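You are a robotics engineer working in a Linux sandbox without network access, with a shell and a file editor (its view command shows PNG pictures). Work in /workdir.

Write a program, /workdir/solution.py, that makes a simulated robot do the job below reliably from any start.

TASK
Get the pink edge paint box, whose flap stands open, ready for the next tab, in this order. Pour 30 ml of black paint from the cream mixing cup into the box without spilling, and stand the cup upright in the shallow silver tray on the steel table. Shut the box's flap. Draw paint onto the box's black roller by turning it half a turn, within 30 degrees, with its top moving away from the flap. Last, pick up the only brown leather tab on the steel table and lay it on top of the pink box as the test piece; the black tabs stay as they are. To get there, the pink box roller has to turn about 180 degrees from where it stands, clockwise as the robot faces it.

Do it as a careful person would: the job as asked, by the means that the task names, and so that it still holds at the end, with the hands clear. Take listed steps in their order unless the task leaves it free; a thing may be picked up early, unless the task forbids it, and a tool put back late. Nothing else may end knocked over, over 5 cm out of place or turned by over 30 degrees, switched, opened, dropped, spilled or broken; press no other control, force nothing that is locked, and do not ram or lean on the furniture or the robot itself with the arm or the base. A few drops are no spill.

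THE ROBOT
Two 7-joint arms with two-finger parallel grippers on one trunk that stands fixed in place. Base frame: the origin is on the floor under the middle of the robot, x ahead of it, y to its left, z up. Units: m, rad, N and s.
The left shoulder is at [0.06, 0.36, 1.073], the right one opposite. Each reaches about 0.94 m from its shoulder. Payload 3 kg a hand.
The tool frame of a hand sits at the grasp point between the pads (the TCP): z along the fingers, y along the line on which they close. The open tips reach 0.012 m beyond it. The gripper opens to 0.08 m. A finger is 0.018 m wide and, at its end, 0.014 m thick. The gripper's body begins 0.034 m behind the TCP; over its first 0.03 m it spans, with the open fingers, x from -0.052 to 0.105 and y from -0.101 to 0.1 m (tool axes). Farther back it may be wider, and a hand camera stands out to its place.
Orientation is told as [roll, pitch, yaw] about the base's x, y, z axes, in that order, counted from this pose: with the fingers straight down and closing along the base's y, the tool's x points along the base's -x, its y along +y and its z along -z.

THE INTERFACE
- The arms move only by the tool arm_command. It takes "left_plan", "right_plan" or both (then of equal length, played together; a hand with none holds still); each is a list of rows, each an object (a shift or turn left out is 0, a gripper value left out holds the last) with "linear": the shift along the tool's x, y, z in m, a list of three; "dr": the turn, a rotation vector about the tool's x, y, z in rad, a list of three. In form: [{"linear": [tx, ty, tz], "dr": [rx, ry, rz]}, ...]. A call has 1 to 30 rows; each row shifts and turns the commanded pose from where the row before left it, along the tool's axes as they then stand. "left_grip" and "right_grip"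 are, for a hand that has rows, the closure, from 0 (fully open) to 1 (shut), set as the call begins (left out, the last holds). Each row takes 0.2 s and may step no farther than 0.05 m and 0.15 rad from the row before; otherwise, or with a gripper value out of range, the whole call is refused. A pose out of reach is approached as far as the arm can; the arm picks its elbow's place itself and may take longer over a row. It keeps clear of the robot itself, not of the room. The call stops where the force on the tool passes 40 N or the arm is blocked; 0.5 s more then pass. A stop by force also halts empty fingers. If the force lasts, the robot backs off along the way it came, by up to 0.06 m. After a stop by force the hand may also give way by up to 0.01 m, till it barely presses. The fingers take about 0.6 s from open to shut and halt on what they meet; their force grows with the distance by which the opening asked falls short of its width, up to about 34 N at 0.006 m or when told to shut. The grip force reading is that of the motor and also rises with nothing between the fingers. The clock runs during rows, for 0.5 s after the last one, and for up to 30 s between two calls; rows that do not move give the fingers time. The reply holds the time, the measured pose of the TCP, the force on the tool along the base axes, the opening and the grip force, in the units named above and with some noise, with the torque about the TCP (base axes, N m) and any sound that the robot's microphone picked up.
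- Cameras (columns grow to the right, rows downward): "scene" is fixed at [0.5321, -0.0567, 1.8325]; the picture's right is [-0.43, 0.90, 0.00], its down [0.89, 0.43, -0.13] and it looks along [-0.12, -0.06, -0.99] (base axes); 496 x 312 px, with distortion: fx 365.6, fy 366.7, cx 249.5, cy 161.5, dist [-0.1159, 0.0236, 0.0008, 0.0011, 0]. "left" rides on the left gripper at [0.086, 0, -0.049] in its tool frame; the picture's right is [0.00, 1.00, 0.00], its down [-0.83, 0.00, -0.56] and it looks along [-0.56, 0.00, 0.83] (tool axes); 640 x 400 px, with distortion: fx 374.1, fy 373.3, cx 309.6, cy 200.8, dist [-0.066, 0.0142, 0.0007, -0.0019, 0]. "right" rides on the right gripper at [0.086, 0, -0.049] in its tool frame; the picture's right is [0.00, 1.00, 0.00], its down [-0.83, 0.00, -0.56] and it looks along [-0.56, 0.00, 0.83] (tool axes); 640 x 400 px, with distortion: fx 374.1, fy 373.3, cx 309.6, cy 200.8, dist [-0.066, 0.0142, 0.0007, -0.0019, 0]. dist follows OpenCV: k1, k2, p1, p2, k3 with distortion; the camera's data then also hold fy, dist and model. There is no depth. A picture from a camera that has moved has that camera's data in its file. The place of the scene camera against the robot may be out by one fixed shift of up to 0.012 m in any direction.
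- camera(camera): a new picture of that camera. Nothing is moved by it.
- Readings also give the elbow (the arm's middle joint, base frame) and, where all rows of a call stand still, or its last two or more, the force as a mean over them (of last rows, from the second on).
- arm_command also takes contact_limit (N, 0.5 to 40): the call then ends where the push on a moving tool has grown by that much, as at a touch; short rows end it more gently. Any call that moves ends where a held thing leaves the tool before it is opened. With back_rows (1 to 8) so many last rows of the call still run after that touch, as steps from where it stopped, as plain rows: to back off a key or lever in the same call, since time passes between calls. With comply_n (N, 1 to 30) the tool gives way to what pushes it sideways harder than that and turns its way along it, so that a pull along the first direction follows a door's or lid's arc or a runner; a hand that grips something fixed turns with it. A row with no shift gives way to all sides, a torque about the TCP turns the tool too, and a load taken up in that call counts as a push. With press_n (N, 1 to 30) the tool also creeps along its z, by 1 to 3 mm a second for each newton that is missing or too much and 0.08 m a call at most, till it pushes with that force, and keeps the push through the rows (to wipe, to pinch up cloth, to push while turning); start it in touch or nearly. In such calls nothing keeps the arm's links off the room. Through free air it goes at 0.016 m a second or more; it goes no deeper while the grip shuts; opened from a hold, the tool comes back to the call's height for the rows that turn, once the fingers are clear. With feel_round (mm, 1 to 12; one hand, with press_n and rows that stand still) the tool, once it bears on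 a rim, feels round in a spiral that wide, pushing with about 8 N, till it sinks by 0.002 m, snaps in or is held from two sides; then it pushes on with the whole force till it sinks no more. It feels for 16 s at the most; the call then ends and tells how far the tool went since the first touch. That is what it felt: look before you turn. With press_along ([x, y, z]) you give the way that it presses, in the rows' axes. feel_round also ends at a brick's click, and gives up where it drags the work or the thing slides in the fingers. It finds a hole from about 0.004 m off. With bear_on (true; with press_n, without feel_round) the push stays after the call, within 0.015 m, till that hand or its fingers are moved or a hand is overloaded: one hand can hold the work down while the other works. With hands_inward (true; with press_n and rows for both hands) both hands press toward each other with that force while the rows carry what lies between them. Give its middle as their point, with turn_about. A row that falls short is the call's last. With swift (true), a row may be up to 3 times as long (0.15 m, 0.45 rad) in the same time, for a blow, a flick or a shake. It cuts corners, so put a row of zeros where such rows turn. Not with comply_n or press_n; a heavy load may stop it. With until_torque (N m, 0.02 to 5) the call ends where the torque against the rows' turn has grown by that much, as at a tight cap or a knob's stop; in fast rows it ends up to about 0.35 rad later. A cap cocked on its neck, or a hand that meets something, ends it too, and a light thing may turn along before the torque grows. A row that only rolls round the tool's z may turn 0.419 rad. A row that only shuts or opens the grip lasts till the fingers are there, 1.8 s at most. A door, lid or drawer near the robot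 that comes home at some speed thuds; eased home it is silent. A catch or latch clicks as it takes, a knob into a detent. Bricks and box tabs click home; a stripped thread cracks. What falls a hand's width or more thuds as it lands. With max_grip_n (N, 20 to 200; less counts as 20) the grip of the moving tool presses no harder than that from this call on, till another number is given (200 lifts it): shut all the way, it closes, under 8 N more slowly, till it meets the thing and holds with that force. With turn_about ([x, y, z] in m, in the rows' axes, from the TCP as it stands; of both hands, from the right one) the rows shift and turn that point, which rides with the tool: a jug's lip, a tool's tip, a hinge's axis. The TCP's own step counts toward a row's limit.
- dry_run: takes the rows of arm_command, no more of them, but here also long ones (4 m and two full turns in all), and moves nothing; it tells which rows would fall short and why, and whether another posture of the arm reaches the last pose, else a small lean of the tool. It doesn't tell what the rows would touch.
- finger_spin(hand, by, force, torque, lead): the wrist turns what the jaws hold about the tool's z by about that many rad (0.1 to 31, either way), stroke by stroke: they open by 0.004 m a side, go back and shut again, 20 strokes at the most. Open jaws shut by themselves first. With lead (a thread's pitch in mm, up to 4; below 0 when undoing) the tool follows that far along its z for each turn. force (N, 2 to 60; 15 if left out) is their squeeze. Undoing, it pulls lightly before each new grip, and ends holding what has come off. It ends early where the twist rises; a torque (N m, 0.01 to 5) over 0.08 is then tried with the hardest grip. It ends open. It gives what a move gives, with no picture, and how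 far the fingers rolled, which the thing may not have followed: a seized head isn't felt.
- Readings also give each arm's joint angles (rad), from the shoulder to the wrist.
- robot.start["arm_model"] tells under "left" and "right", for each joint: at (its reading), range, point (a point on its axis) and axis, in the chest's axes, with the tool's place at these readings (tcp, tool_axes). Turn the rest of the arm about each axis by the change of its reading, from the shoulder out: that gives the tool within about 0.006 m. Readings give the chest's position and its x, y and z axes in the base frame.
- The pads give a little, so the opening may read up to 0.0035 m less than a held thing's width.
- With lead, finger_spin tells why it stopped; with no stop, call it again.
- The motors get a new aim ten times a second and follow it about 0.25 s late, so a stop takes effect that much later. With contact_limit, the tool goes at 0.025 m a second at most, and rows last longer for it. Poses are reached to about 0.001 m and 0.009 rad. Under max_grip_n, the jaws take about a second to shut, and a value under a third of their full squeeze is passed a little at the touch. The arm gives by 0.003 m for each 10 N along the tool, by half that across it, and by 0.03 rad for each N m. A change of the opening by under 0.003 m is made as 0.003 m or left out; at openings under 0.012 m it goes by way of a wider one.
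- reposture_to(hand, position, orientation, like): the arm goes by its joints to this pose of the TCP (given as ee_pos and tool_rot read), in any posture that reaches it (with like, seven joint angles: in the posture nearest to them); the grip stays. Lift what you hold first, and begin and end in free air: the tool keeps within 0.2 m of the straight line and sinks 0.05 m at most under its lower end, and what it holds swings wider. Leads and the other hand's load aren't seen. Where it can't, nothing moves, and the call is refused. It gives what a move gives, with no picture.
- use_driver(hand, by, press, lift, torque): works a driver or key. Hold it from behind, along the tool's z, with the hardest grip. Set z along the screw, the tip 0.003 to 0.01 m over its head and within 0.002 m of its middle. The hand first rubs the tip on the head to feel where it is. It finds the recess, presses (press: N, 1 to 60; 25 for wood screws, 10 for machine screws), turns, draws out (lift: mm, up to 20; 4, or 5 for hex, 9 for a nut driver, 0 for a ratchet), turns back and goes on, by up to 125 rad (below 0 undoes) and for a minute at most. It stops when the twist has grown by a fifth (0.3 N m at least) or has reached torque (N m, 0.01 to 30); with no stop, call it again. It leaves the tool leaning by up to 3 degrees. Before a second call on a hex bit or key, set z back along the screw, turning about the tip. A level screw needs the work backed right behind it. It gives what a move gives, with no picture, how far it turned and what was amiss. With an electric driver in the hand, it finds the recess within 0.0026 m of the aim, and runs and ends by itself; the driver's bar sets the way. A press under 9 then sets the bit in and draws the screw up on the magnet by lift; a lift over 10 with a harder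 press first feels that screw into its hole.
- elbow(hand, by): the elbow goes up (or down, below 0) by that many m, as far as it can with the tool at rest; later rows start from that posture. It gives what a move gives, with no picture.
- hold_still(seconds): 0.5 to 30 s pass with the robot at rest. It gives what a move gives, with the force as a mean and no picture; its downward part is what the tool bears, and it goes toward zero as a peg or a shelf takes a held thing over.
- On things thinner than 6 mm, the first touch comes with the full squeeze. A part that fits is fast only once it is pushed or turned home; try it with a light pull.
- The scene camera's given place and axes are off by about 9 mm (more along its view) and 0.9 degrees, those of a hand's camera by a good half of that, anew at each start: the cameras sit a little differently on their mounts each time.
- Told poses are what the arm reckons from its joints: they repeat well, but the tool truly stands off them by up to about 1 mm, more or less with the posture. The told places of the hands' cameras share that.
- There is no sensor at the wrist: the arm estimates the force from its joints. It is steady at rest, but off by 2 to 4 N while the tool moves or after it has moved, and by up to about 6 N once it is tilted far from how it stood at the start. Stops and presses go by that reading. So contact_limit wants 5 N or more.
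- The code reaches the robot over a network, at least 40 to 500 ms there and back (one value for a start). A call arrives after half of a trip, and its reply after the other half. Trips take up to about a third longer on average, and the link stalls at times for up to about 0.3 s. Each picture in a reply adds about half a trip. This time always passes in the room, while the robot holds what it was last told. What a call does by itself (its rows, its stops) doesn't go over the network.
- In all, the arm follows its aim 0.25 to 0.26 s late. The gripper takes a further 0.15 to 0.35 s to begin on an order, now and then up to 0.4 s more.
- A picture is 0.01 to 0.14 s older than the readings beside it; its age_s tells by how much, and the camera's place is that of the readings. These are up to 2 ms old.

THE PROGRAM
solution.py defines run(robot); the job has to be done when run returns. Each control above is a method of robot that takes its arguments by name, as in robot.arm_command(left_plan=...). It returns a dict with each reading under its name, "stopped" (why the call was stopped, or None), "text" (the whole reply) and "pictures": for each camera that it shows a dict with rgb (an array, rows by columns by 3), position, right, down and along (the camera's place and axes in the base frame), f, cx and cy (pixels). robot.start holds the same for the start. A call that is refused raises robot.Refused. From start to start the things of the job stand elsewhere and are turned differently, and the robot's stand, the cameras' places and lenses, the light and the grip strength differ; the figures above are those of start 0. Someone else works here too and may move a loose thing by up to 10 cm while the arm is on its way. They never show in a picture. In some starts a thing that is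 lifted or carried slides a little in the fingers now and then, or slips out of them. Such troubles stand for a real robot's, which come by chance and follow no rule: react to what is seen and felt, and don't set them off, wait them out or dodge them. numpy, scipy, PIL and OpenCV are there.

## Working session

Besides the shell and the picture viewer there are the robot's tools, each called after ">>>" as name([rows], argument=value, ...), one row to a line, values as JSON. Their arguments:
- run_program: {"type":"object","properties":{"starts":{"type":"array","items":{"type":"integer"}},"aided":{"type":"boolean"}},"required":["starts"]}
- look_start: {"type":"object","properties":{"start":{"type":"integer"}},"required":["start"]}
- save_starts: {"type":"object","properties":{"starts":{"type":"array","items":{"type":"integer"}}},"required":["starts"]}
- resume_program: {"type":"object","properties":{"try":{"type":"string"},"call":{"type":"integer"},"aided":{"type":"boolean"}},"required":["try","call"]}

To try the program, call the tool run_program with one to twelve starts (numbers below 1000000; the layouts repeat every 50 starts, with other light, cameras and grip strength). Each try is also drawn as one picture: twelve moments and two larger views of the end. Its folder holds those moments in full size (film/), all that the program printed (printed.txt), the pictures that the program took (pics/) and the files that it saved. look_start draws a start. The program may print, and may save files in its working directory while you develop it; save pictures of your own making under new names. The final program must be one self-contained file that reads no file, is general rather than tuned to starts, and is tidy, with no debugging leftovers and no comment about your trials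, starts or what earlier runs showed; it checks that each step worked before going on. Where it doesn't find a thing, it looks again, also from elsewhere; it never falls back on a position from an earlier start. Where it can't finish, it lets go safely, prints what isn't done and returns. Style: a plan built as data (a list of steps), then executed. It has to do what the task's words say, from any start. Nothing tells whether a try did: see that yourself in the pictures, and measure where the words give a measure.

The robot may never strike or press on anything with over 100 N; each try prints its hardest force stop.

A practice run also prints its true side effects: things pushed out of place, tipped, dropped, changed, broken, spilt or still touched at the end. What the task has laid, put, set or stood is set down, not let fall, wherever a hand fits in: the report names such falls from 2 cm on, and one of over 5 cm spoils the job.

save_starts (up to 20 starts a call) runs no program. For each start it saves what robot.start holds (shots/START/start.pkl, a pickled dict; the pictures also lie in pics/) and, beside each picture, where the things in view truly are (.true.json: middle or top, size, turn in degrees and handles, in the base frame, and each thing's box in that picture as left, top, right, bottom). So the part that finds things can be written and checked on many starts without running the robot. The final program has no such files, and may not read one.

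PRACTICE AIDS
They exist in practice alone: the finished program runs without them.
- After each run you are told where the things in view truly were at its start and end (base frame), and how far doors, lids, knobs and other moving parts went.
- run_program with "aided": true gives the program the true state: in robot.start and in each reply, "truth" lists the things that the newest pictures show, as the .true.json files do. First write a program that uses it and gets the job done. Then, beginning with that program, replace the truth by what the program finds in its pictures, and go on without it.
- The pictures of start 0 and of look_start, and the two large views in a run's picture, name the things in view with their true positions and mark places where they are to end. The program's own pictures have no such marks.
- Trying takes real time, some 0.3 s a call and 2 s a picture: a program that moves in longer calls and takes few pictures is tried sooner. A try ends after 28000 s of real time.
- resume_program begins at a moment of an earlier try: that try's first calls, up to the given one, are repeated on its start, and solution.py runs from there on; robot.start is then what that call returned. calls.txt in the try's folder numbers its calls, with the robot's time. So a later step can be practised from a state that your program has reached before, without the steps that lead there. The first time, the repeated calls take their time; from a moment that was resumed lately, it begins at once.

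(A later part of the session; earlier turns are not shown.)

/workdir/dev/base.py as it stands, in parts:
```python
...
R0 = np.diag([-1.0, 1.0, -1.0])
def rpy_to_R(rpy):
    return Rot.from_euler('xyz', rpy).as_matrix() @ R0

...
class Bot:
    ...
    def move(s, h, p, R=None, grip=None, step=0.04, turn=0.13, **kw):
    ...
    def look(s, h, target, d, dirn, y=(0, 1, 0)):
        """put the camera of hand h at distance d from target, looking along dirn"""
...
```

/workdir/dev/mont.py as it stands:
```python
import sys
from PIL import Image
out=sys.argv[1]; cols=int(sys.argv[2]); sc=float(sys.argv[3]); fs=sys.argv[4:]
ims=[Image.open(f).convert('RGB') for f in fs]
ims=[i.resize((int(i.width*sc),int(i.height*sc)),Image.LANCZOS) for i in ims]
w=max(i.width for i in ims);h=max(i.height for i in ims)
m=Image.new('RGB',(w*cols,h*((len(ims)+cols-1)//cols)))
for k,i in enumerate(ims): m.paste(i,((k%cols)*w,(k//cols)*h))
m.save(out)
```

View /workdir/tmp/m.png

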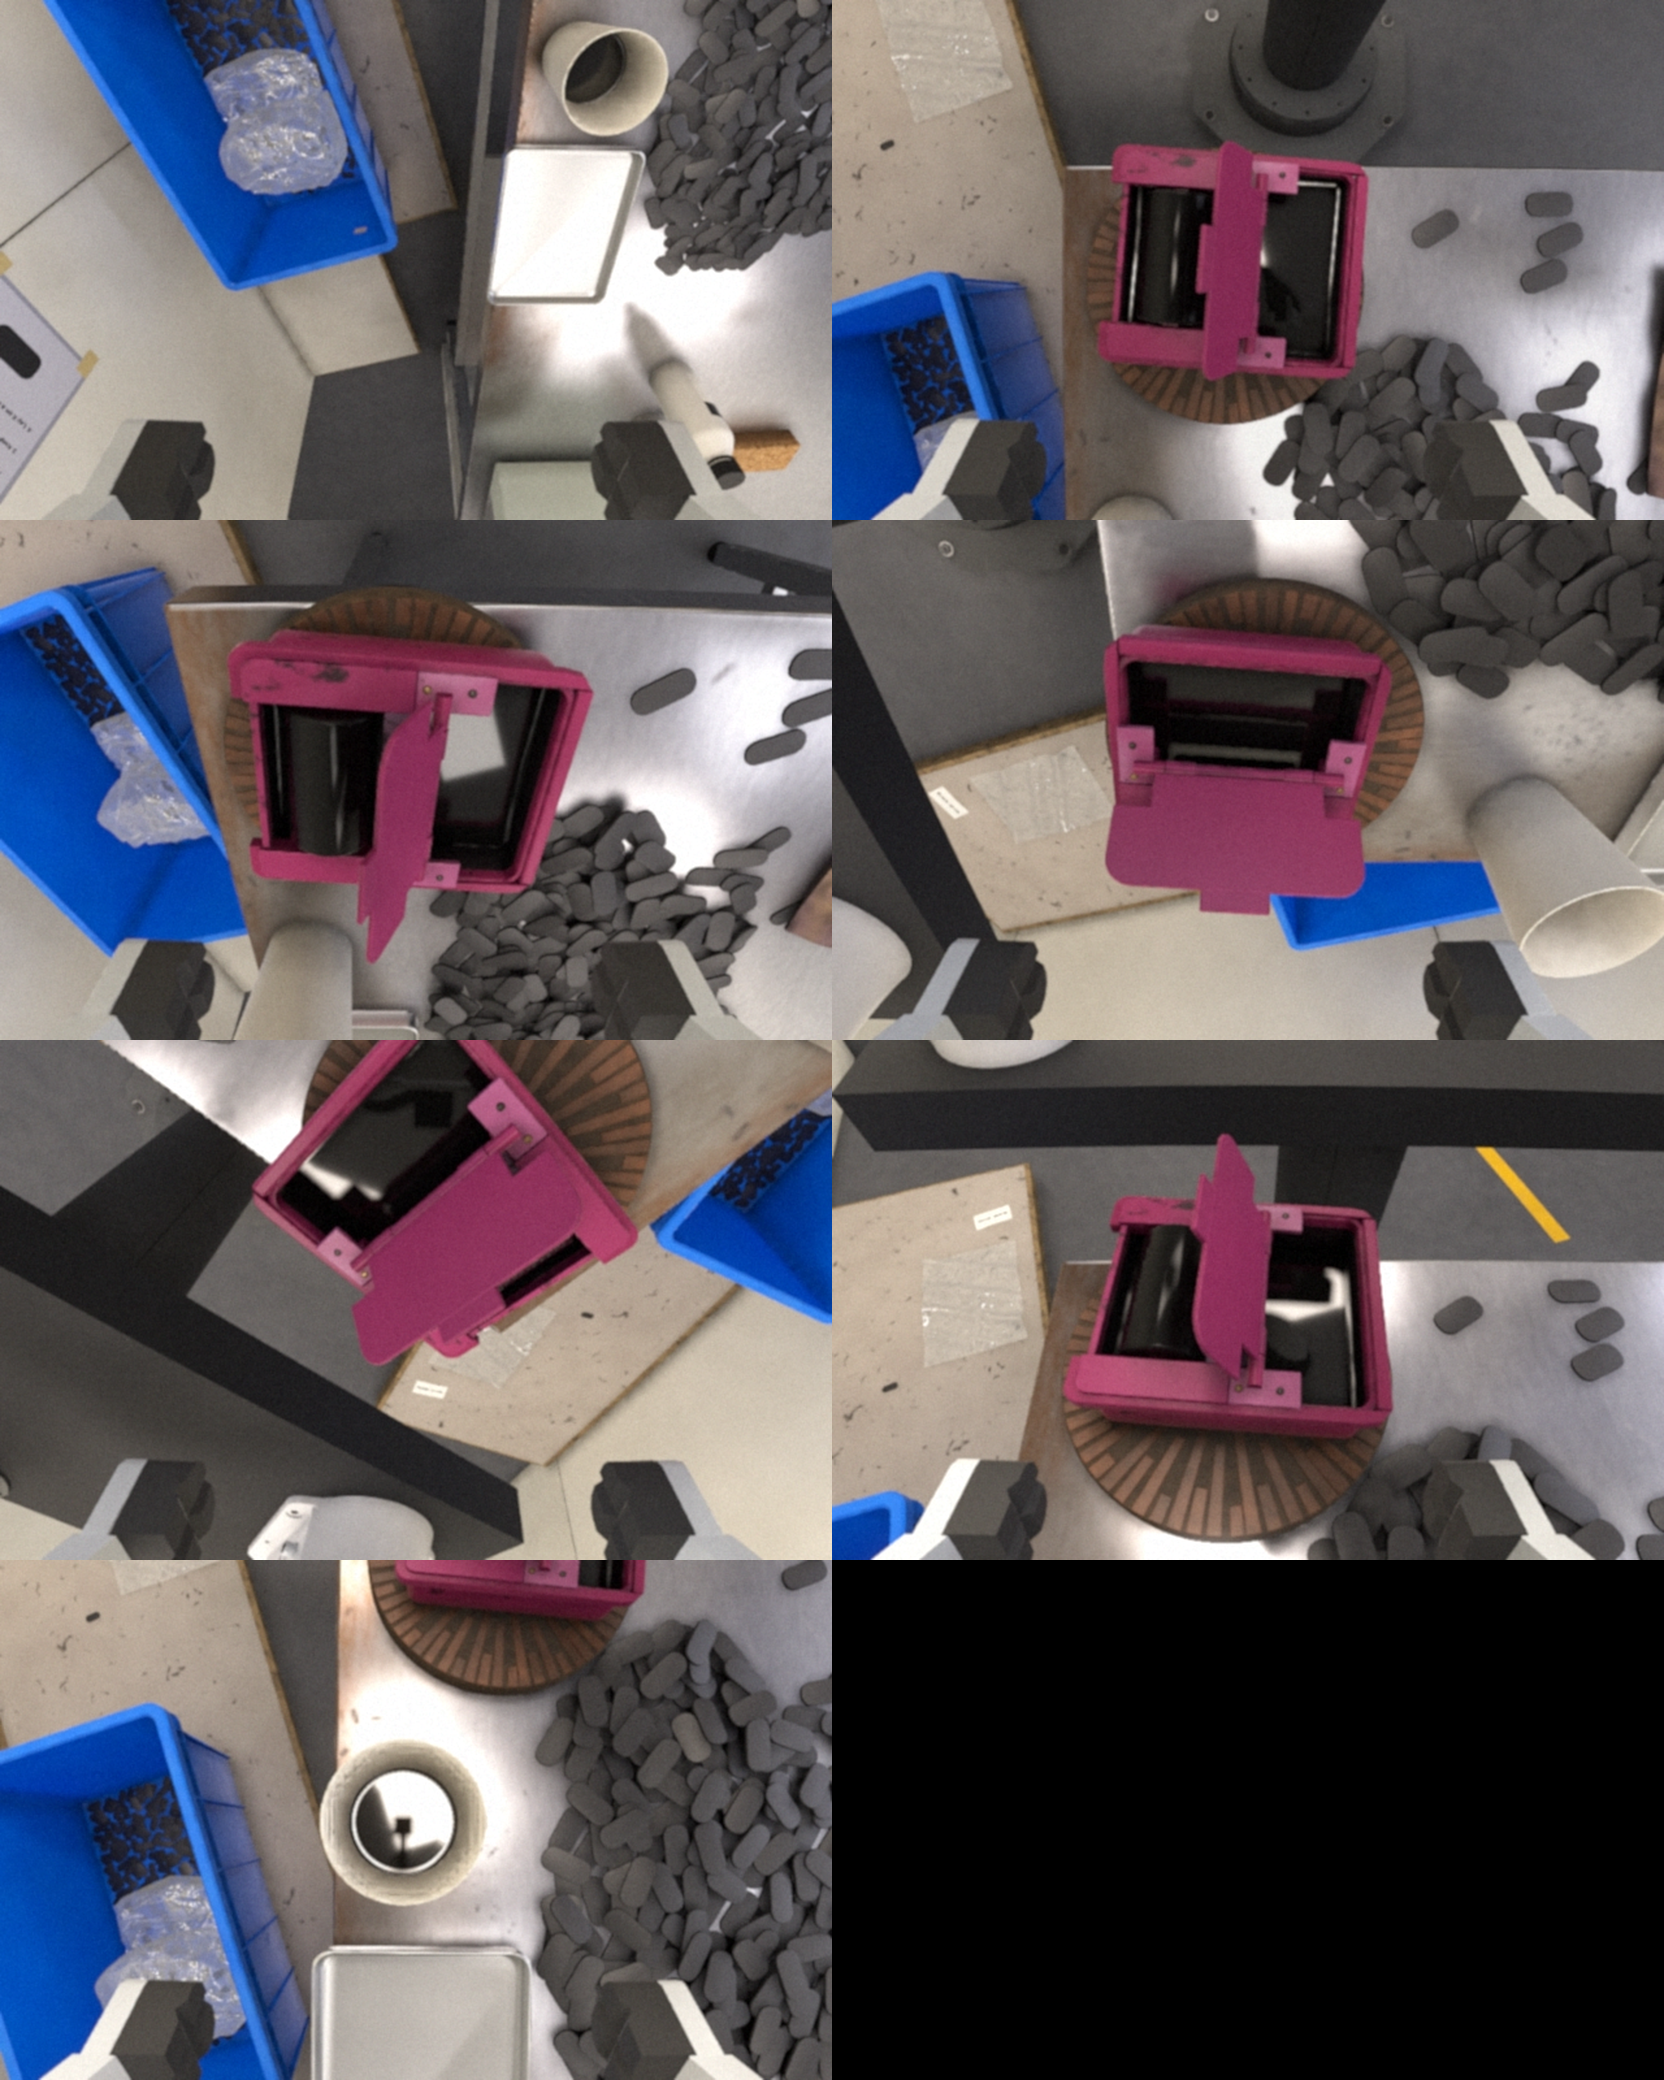

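```bash
cd /workdir; python3 -c "
from PIL import Image
a=Image.open('runs/005_start0/pics/005_right.png').crop((190,90,430,310)).resize((960,880),Image.BICUBIC)
b=Image.open('runs/005_start0/pics/008_right.png').crop((160,70,470,354)).resize((960,880),Image.BICUBIC)
m=Image.new('RGB',(1920,880));m.paste(a,(0,0));m.paste(b,(960,0));m=m.point(lambda v:int(255*(v/255)**0.7));m.save('tmp/m.png')
import cv2;print(cv2.__version__, hasattr(cv2,'SIFT_create'))
import scipy,numpy;print(scipy.__version__,numpy.__version__)
print(Image.open('runs/005_start0/film.png').size,Image.open('runs/005_start0/film/01_5s.png').size)
"
```

```text
4.12.0 True
1.16.1 2.3.5
(1280, 1000) (640, 400)
```

View /workdir/tmp/m.png

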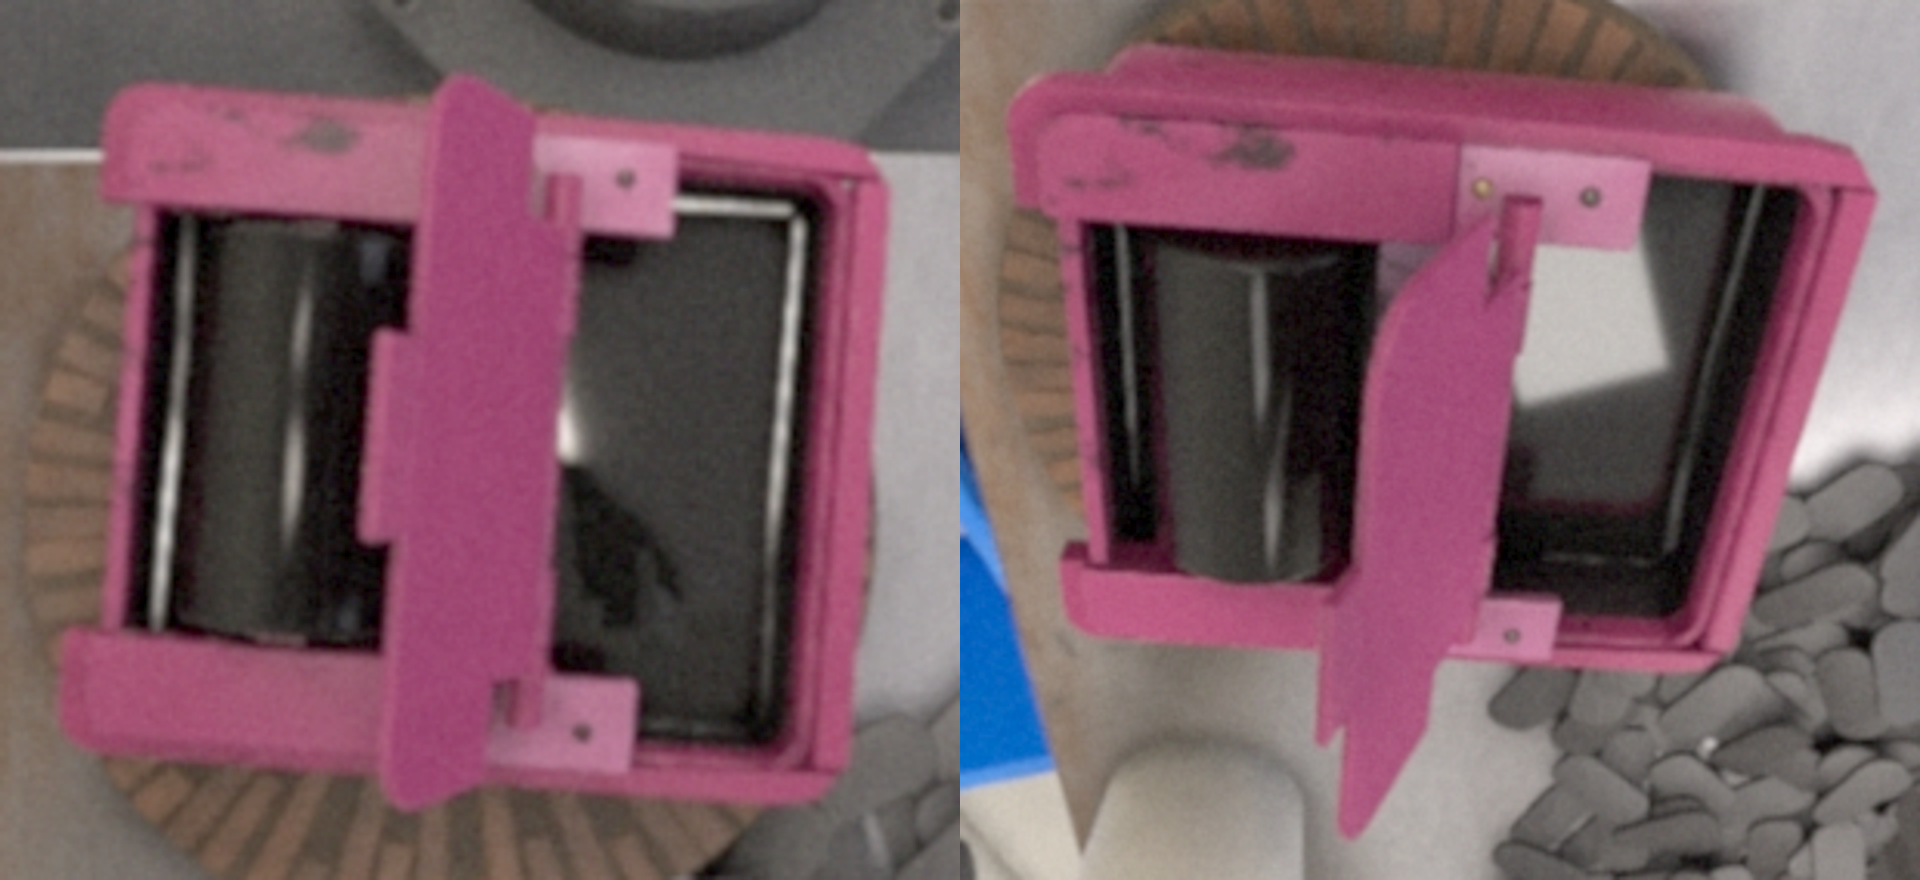

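View /workdir/runs/005_start0/film.png

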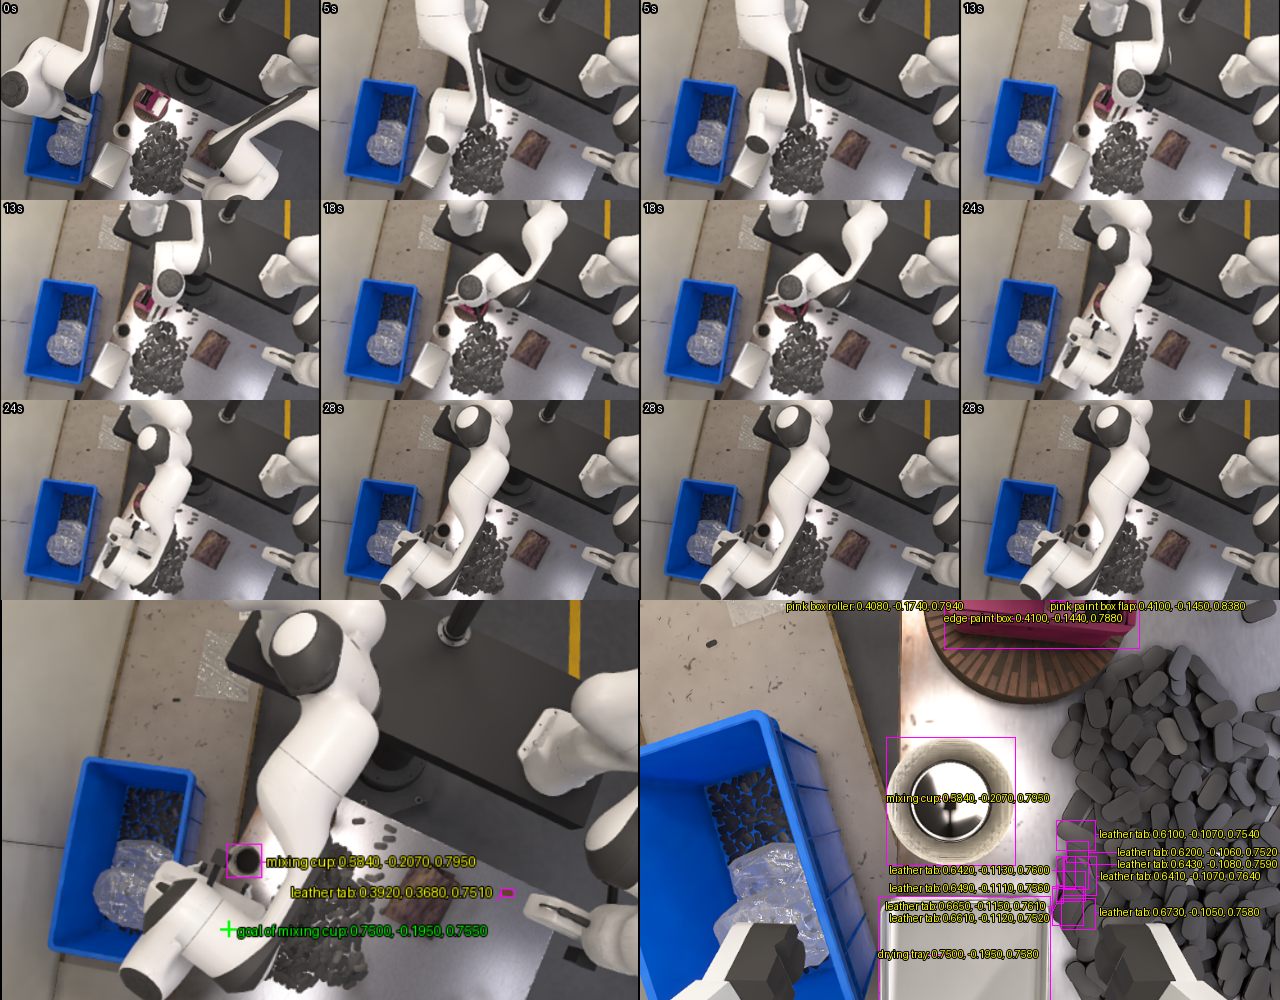

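```bash
cd /workdir; cat dev/base.py > solution.py; cat >> solution.py <<'EOF'

def run(robot):
    b = Bot(robot)
    box = np.array([0.41, -0.144, 0.80])
    cup = np.array([0.584, -0.207, 0.81])
    r = b.move('left', [0.45, 0.35, 1.1])
    def view(tgt, d, head, tilt, h='right'):
        head = math.radians(head); tilt = math.radians(tilt)
        dirn = (math.sin(tilt) * math.cos(head), math.sin(tilt) * math.sin(head), -math.cos(tilt))
        p, R = b.look(h, tgt, d, dirn, (-math.sin(head), math.cos(head), 0))
        b.move(h, p, R)
        b.move(h, p, R)
        r = robot.camera(camera=h)
    view(box, 0.28, 0, 10)
    view(box, 0.22, 0, 35)
    view(box, 0.22, 45, 35)
    view(box, 0.22, 90, 25)
    view(box, 0.21, 90, 50)
    view(box, 0.22, 135, 35)
    view(box, 0.22, 180, 45)
    view(box, 0.22, 180, 20)
    view(box, 0.24, 180, 0)
    view(cup, 0.25, 180, 0)
    view(cup, 0.20, 180, -15)
    view(cup, 0.20, 180, 30)
    view(cup, 0.20, 90, 30)
    view(cup, 0.20, 0, 15)
    b.move('right', [0.5, -0.05, 0.98], R0)
    p, R = b.look('left', [0.5, -0.05, 1.0], 0.28, (0, -1, -0.15), (1, 0, 0))
    b.move('left', p, R); robot.camera(camera='left')
    b.move('right', [0.5, -0.05, 0.98], rpy_to_R([0, 0, 1.57])); robot.camera(camera='left')
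    b.move('right', [0.5, -0.05, 0.98], rpy_to_R([0, 0, 1.57]), grip=1)
    b.move('right', [0.5, -0.05, 0.98], rpy_to_R([0, 0, 1.57]), grip=1); robot.camera(camera='left'); robot.camera(camera='right')
EOF
```

```text
(no output)
```

>>> run_program(starts=[0])

```text
start 0: the program ran to its end; ended at 62 s after 52 calls; force stops 0; side effects: none; picture: runs/006_start0/film.png
truly, at the start (base frame, m): mixing cup middle [0.584, -0.207, 0.795], turned 48.0 degrees; edge paint box middle [0.41, -0.144, 0.788], turned -95.0 degrees; drying tray middle [0.75, -0.195, 0.758], turned 0.0 degrees; pink paint box flap middle [0.41, -0.145, 0.838], turned to 115.0 degrees (shut 0.0, open 115.0); pink box roller middle [0.408, -0.174, 0.794], turned to 0.0 degrees (shut 0.0, open 360.0); leather tab middle [0.622, 0.09, 0.758], turned -68.0 degrees; leather tab middle [0.595, 0.08, 0.758], turned -39.0 degrees; leather tab middle [0.611, 0.09, 0.756], turned 33.0 degrees; leather tab middle [0.569, 0.092, 0.758], turned 1.0 degrees; leather tab middle [0.689, 0.126, 0.758], turned -51.0 degrees; leather tab middle [0.672, 0.112, 0.756], turned -4.0 degrees; leather tab middle [0.644, 0.098, 0.754], turned 14.0 degrees; leather tab middle [0.677, 0.121, 0.755], turned 25.0 degrees; leather tab middle [0.612, 0.094, 0.752], turned 7.0 degrees; leather tab middle [0.576, 0.096, 0.753], turned 3.0 degrees; leather tab middle [0.566, 0.082, 0.756], turned -33.0 degrees
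truly, at the end (base frame, m): mixing cup middle [0.584, -0.207, 0.795], turned 48.0 degrees; edge paint box middle [0.41, -0.144, 0.788], turned -95.0 degrees; drying tray middle [0.75, -0.195, 0.758], turned 0.0 degrees; pink paint box flap middle [0.41, -0.145, 0.838], turned to 115.0 degrees (shut 0.0, open 115.0); pink box roller middle [0.408, -0.174, 0.794], turned to 0.0 degrees (shut 0.0, open 360.0); leather tab middle [0.392, 0.368, 0.751], turned 106.0 degrees; leather tab middle [0.493, -0.049, 0.759], turned -43.0 degrees; leather tab middle [0.529, -0.069, 0.761], turned -36.0 degrees; leather tab middle [0.471, -0.025, 0.76], turned -30.0 degrees; leather tab middle [0.516, -0.074, 0.759], turned -11.0 degrees; leather tab middle [0.482, -0.026, 0.758], turned 3.0 degrees; leather tab middle [0.51, -0.094, 0.761], turned 11.0 degrees; leather tab middle [0.536, -0.053, 0.759], turned 46.0 degrees; leather tab middle [0.491, -0.045, 0.756], turned 31.0 degrees; leather tab middle [0.52, -0.019, 0.759], turned 14.0 degrees; leather tab middle [0.547, -0.053, 0.76], turned -30.0 degrees
truly, parts that move: pink paint box flap turns from 0 (shut) to 115 (open) degrees: 115 at the start, 115 to 115 on the way, 115 at the end; pink box roller turns from 0 (shut) to 360 (open) degrees: 0 at the start, 0 to 0 on the way, 0 at the end
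8, 0.469, 2.979, -0.937, 0.15, -1.63]
move right t 32.8 [ 0.5409 -0.2077  0.9706] err [ 0.0005 -0.0007 -0.0005] 0.009 F [1.0, -2.6, 1.5] open 0.0802 q [-0.183, -0.07, 0.374, 2.587, -1.129, 0.093, -1.847]
move right t 33.8 [ 0.5401 -0.2065  0.9714] err [-0.0003  0.0005  0.0003] 0.009 F [-0.8, -0.9, 1.3] open 0.0802 q [-0.19, -0.072, 0.38, 2.581, -1.178, 0.094, -1.787]
move right t 35.7 [ 0.5135 -0.2061  0.9067] err [0.0003 0.0009 0.0006] 0.012 F [0.3, -3.7, 3.1] open 0.0802 q [-0.157, 0.044, 0.473, 2.557, -2.436, 0.386, -0.469]
move right t 36.6 [ 0.5128 -0.208   0.9059] err [-0.0004 -0.001  -0.0002] 0.009 F [0.0, -2.3, 2.1] open 0.0802 q [-0.161, 0.044, 0.468, 2.555, -2.412, 0.37, -0.506]
move right t 39.2 [ 0.6014 -0.2063  0.9279] err [-0.0004  0.0007 -0.0001] 0.004 F [-2.5, -2.0, 0.8] open 0.0802 q [-0.415, 0.276, 0.698, 2.211, -0.321, 0.667, -2.637]
move right t 40.1 [ 0.6019 -0.2069  0.9281] err [0.0001 0.0001 0.0001] 0.005 F [-2.8, -0.3, -0.8] open 0.0802 q [-0.415, 0.276, 0.696, 2.211, -0.323, 0.665, -2.637]
move right t 43.8 [ 0.5843 -0.2255  0.9273] err [ 0.0003 -0.0007 -0.0007] 0.009 F [-0.1, 0.4, -0.4] open 0.0802 q [-0.202, 0.213, 0.473, 2.218, -0.237, 0.768, -1.129]
move right t 44.8 [ 0.5837 -0.2246  0.9289] err [-0.0003  0.0002  0.0009] 0.008 F [-1.5, 0.6, -0.2] open 0.0802 q [-0.204, 0.211, 0.475, 2.22, -0.236, 0.77, -1.141]
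move right t 48.5 [ 0.5979 -0.2068  0.928 ] err [ 0.0006  0.0002 -0.0006] 0.007 F [-1.1, -1.6, 0.4] open 0.0802 q [-0.014, 0.4, 0.291, 1.883, -0.023, 1.201, 0.291]
move right t 49.5 [ 0.5972 -0.2071  0.9291] err [-0.0001 -0.0001  0.0005] 0.01 F [-0.8, 0.6, -1.0] open 0.0802 q [-0.017, 0.389, 0.293, 1.895, -0.024, 1.19, 0.278]
move right t 51.5 [ 0.5006 -0.0494  0.9785] err [ 0.0006  0.0006 -0.0015] 0.011 F [0.6, 0.2, -0.7] open 0.0802 q [0.194, 0.099, 0.426, 2.21, -0.065, 0.848, 0.67]
move left t 55.1 [0.5003 0.1326 1.0718] err [0.0003 0.0001 0.0004] 0.008 F [-2.0, 1.1, -2.8] open 0.0802 q [0.995, -0.288, -0.684, 2.449, 0.859, 0.833, -1.84]
move right t 58.8 [ 0.5001 -0.0504  0.9804] err [ 0.0001 -0.0004  0.0004] 0.009 F [-0.7, 0.4, 0.6] open 0.0802 q [0.12, 0.093, 0.497, 2.217, -0.061, 0.841, -0.922]
move right t 60.6 [ 0.5003 -0.0504  0.9795] err [ 0.0003 -0.0004 -0.0005] 0.007 F [-0.9, 0.1, -0.4] open 0.0 q [0.12, 0.099, 0.497, 2.211, -0.061, 0.852, -0.909]
move right t 61.6 [ 0.4996 -0.0496  0.9803] err [-0.0004  0.0004  0.0003] 0.006 F [-1.5, 0.4, -0.6] open 0.0 q [0.122, 0.093, 0.497, 2.217, -0.061, 0.841, -0.908]
```

```bash
cd /workdir; ls runs/006_start0/pics/*.png | xargs -n1 basename | tr '\n' ' '; python3 dev/mont.py tmp/m.png 3 1.0 $(ls runs/006_start0/pics/*.png | tail -n +4)
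```

```text
000_left.png 000_right.png 000_scene.png 005_right.png 008_right.png 012_right.png 015_right.png 019_right.png 022_right.png 026_right.png 029_right.png 033_right.png 036_right.png 040_right.png 043_right.png 047_right.png 051_right.png 055_left.png 057_left.png 061_left.png 062_right.png 
```

View /workdir/tmp/m.png

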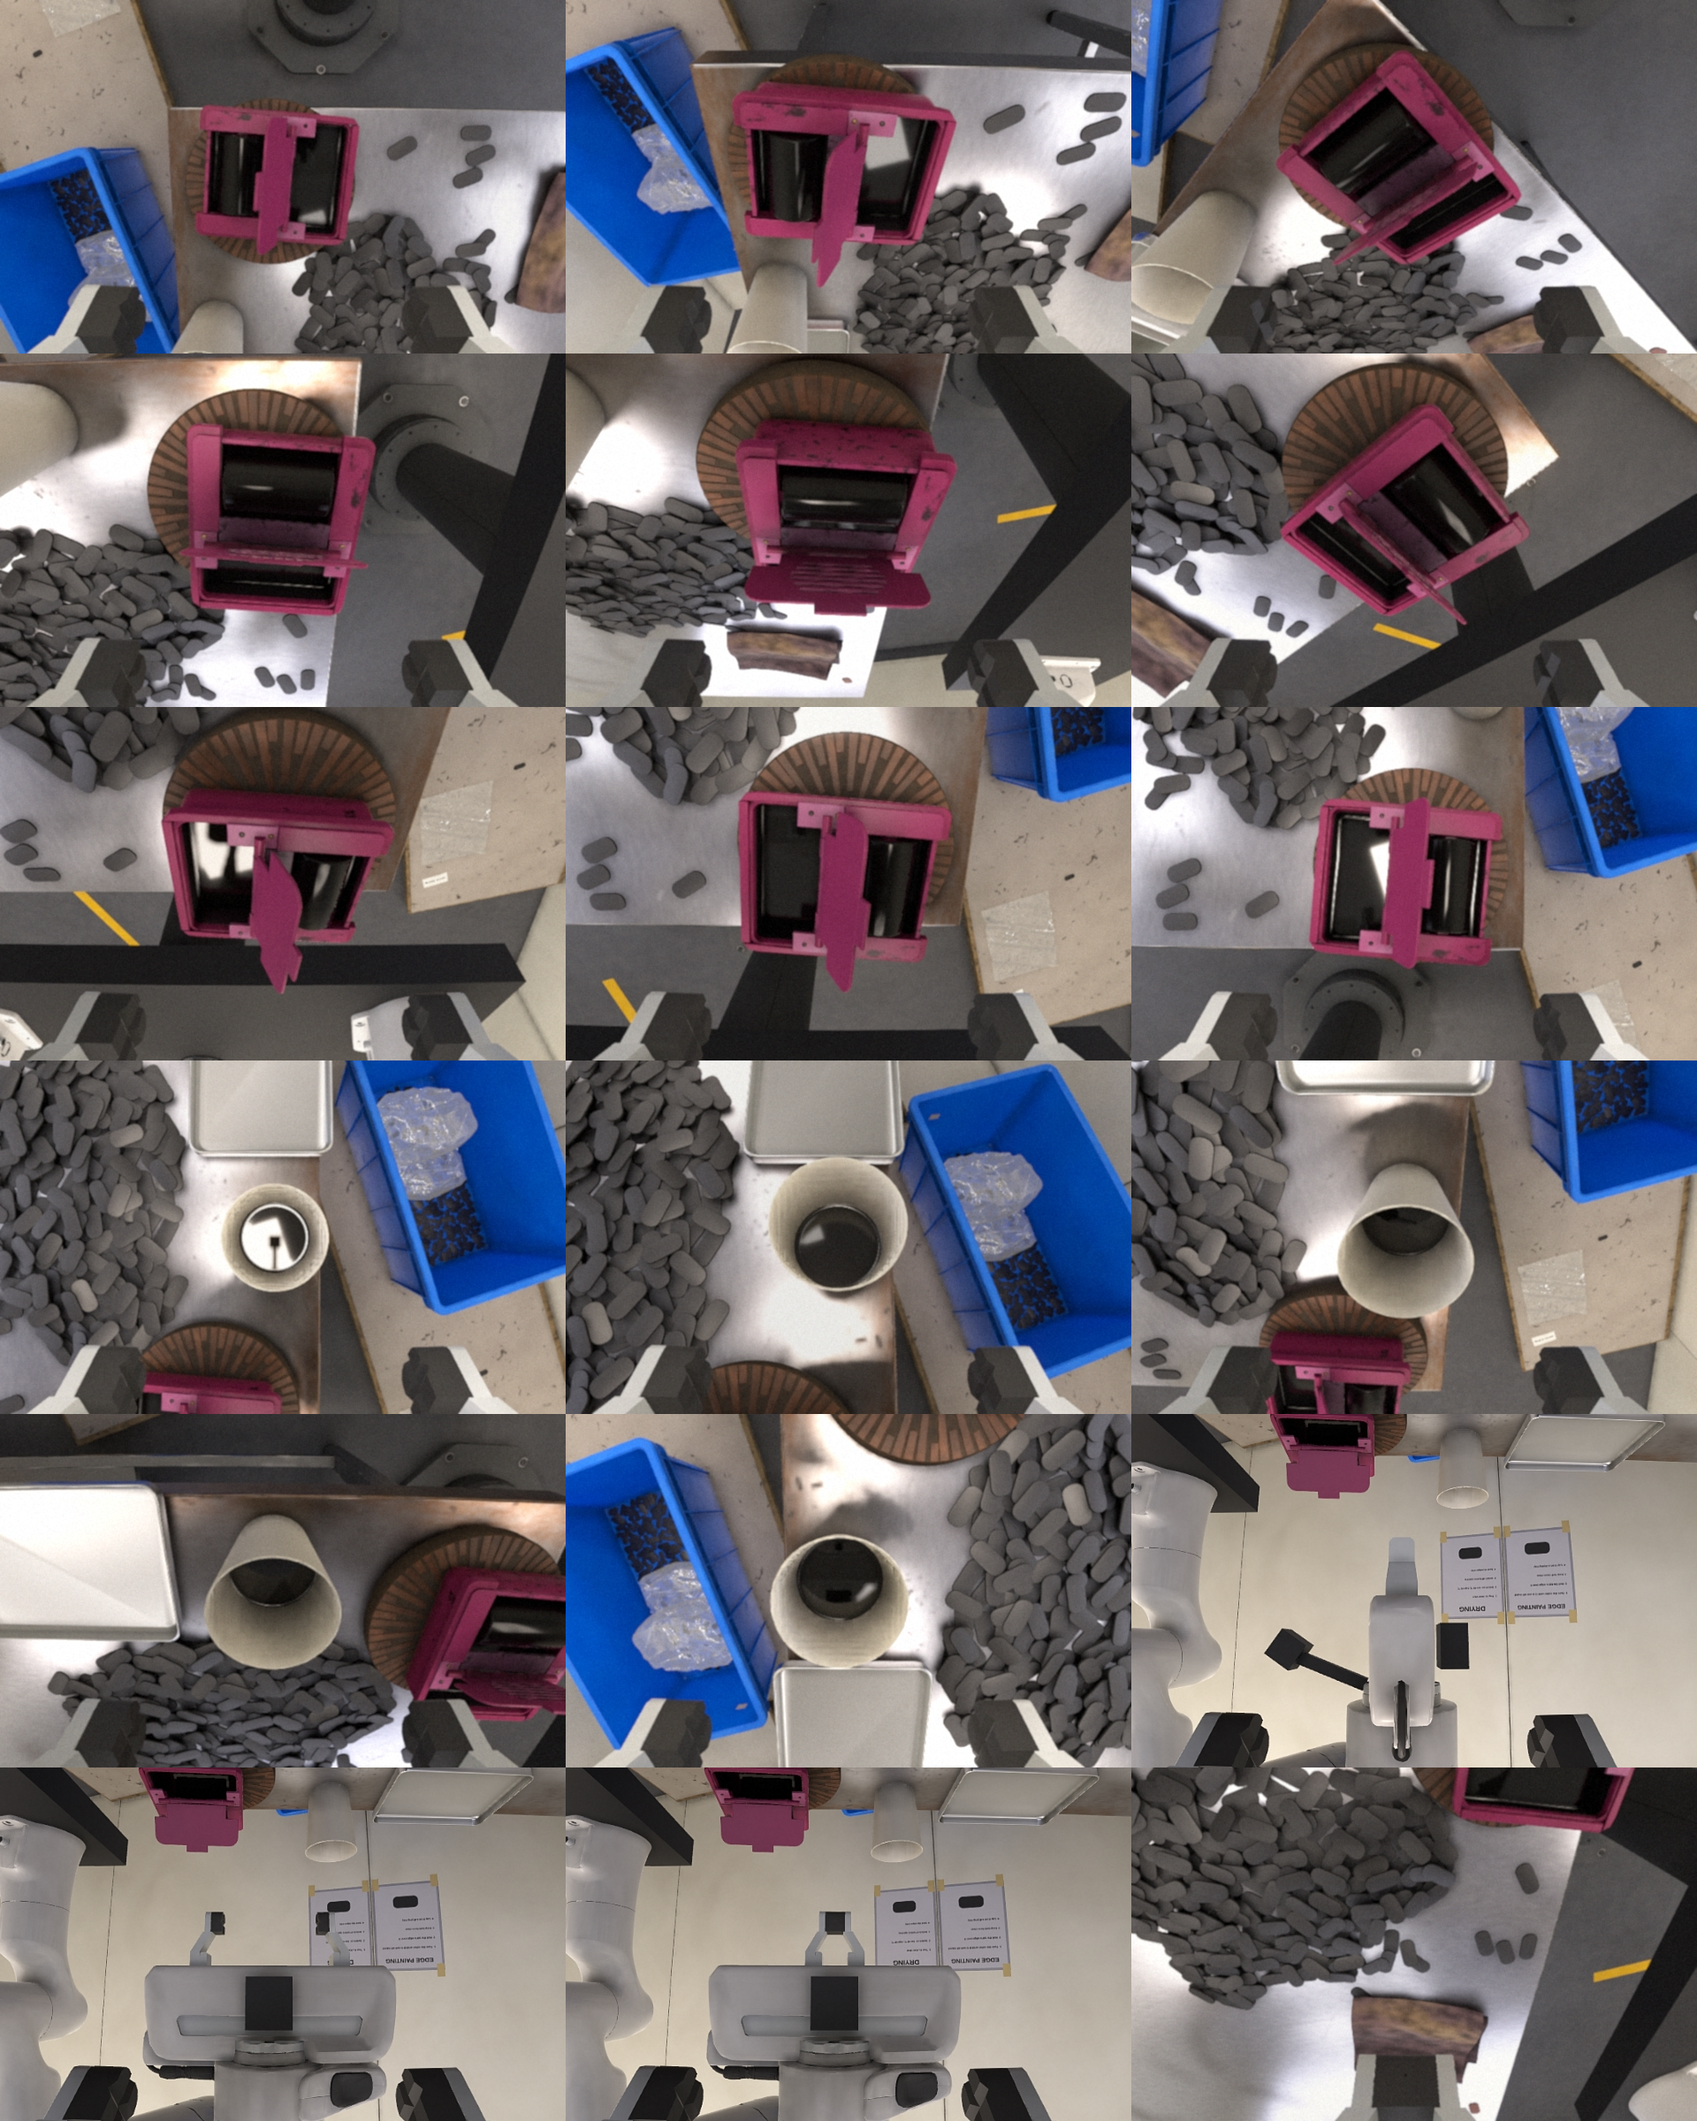

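```bash
cd /workdir; cat > dev/cam.py <<'EOF'
import json, glob, numpy as np, cv2
from scipy.spatial.transform import Rotation as Rot
from scipy.optimize import least_squares
from PIL import Image
def load(png):
    d = json.load(open(png[:-4] + '.json')); d['rgb'] = np.array(Image.open(png).convert('RGB')); return d
class Cam:
    def __init__(s, d, err=np.zeros(6)):
        s.d = d; s.rgb = d['rgb']
        R = np.column_stack([d['right'], d['down'], d['along']]).astype(float)
        u, _, v = np.linalg.svd(R); R = u @ v
        s.p = np.array(d['position']) + R @ err[:3]
        s.R = R @ Rot.from_rotvec(err[3:6]).as_matrix()
        s.K = np.array([[d['f'], 0, d['cx']], [0, d.get('fy', d['f']), d['cy']], [0, 0, 1.]]); s.dist = np.array(d.get('dist', [0]*5), float)
    def proj(s, P):
        c = (np.asarray(P, float) - s.p) @ s.R
        x, y = c[..., 0] / c[..., 2], c[..., 1] / c[..., 2]
        k1, k2, p1, p2, k3 = s.dist; r2 = x*x + y*y; g = 1 + k1*r2 + k2*r2*r2 + k3*r2**3
        return np.stack([s.K[0,0]*(x*g + 2*p1*x*y + p2*(r2+2*x*x)) + s.K[0,2], s.K[1,1]*(y*g + p1*(r2+2*y*y) + 2*p2*x*y) + s.K[1,2]], -1)
    def ray(s, uv):
        uv = np.asarray(uv, float); n = cv2.undistortPoints(uv.reshape(-1,1,2), s.K, s.dist).reshape(-1,2)
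        r = np.c_[n, np.ones(len(n))] @ s.R.T
        return (r / np.linalg.norm(r, axis=1)[:, None]).reshape(uv.shape[:-1] + (3,))
    def onz(s, uv, z):
        r = s.ray(uv); return s.p + r * ((z - s.p[2]) / r[..., 2])[..., None]
def sift_calib(ds, verbose=True):
    sift = cv2.SIFT_create(contrastThreshold=0.02); F = []
    for d in ds:
        g = cv2.cvtColor(d['rgb'], cv2.COLOR_RGB2GRAY); m = np.full(g.shape, 255, np.uint8); m[315:] = 0
        k, de = sift.detectAndCompute(g, m); F.append((np.array([p.pt for p in k]) - 0.25, de))
    M = []
    for i in range(len(ds)):
        for j in range(i):
            mm = cv2.BFMatcher().knnMatch(F[i][1], F[j][1], k=2)
            mm = [(a.queryIdx, a.trainIdx) for a, b in mm if a.distance < 0.75 * b.distance]
            if len(mm) > 5: mm = np.array(mm); M.append((i, j, F[i][0][mm[:, 0]], F[j][0][mm[:, 1]]))
    def res(e):
        C = [Cam(d, e) for d in ds]; out = []
        for i, j, a, b in M:
            ra, rb = C[i].ray(a), C[j].ray(b); t = C[j].p - C[i].p
            na = np.cross(t, ra); nb = np.cross(t, rb)
            out.append(374 * (na * rb).sum(1) / np.sqrt((na**2).sum(1) + (nb**2).sum(1)))
        return np.concatenate(out)
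    e = np.zeros(6)
    for fs in (5, 2, 0.7):
        r = least_squares(res, e, loss='cauchy', f_scale=fs, x_scale=0.005); e = r.x
    rr = res(e)
    if verbose: print('matches', len(rr), 'inl', (abs(rr) < 1.5).sum(), 'med', np.median(abs(rr)), 'e', e.round(4))
    return e
EOF
cat > dev/m1.py <<'EOF'
import sys; sys.path.insert(0,'dev')
from cam import *
fs=sorted(glob.glob('runs/006_start0/pics/*right.png'))[1:-1]
ds=[load(f) for f in fs]
e=sift_calib(ds); np.save('tmp/e0.npy',e)
sift_calib(ds[:9]); sift_calib(ds[9:]); sift_calib([ds[0],ds[3],ds[8]])
a=np.radians(-4.8); ex=np.array([np.cos(a),np.sin(a),0]); ey=np.array([-np.sin(a),np.cos(a),0])
out=[]
for k in (0,3,8,7):
    C=Cam(ds[k],e)
    g=(np.arange(800)-400)/5000
    U,V=np.meshgrid(g,g)
    P=np.array([0.41,-0.144,0.808])+U[...,None]*ey+V[...,None]*ex
    uv=C.proj(P).astype(np.float32)
    im=cv2.remap(C.rgb,uv[...,0],uv[...,1],cv2.INTER_CUBIC)
    im=(255*(im/255)**0.7).astype(np.uint8)
    for t in range(0,800,50):
        for q in range(0,800,50): cv2.circle(im,(t,q),1 if (t!=400 and q!=400) else 3,(0,255,0),-1)
    out.append(im)
Image.fromarray(np.vstack([np.hstack(out[:2]),np.hstack(out[2:])])).save('tmp/m.png')
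EOF
python3 dev/m1.py
```

```text
matches 4406 inl 1901 med 7.135580399914561 e [-0.0003  0.001  -0.0006 -0.0012  0.001  -0.0035]
matches 1617 inl 575 med 16.347281015607578 e [-0.0003 -0.0005  0.0012 -0.0031  0.0008 -0.0035]
matches 1055 inl 784 med 0.3586297644739006 e [-0.0001  0.0005  0.0017 -0.0013 -0.     -0.0013]
matches 250 inl 156 med 0.5375376664378133 e [-0.0003 -0.0006  0.0043 -0.0027  0.001  -0.0078]
```

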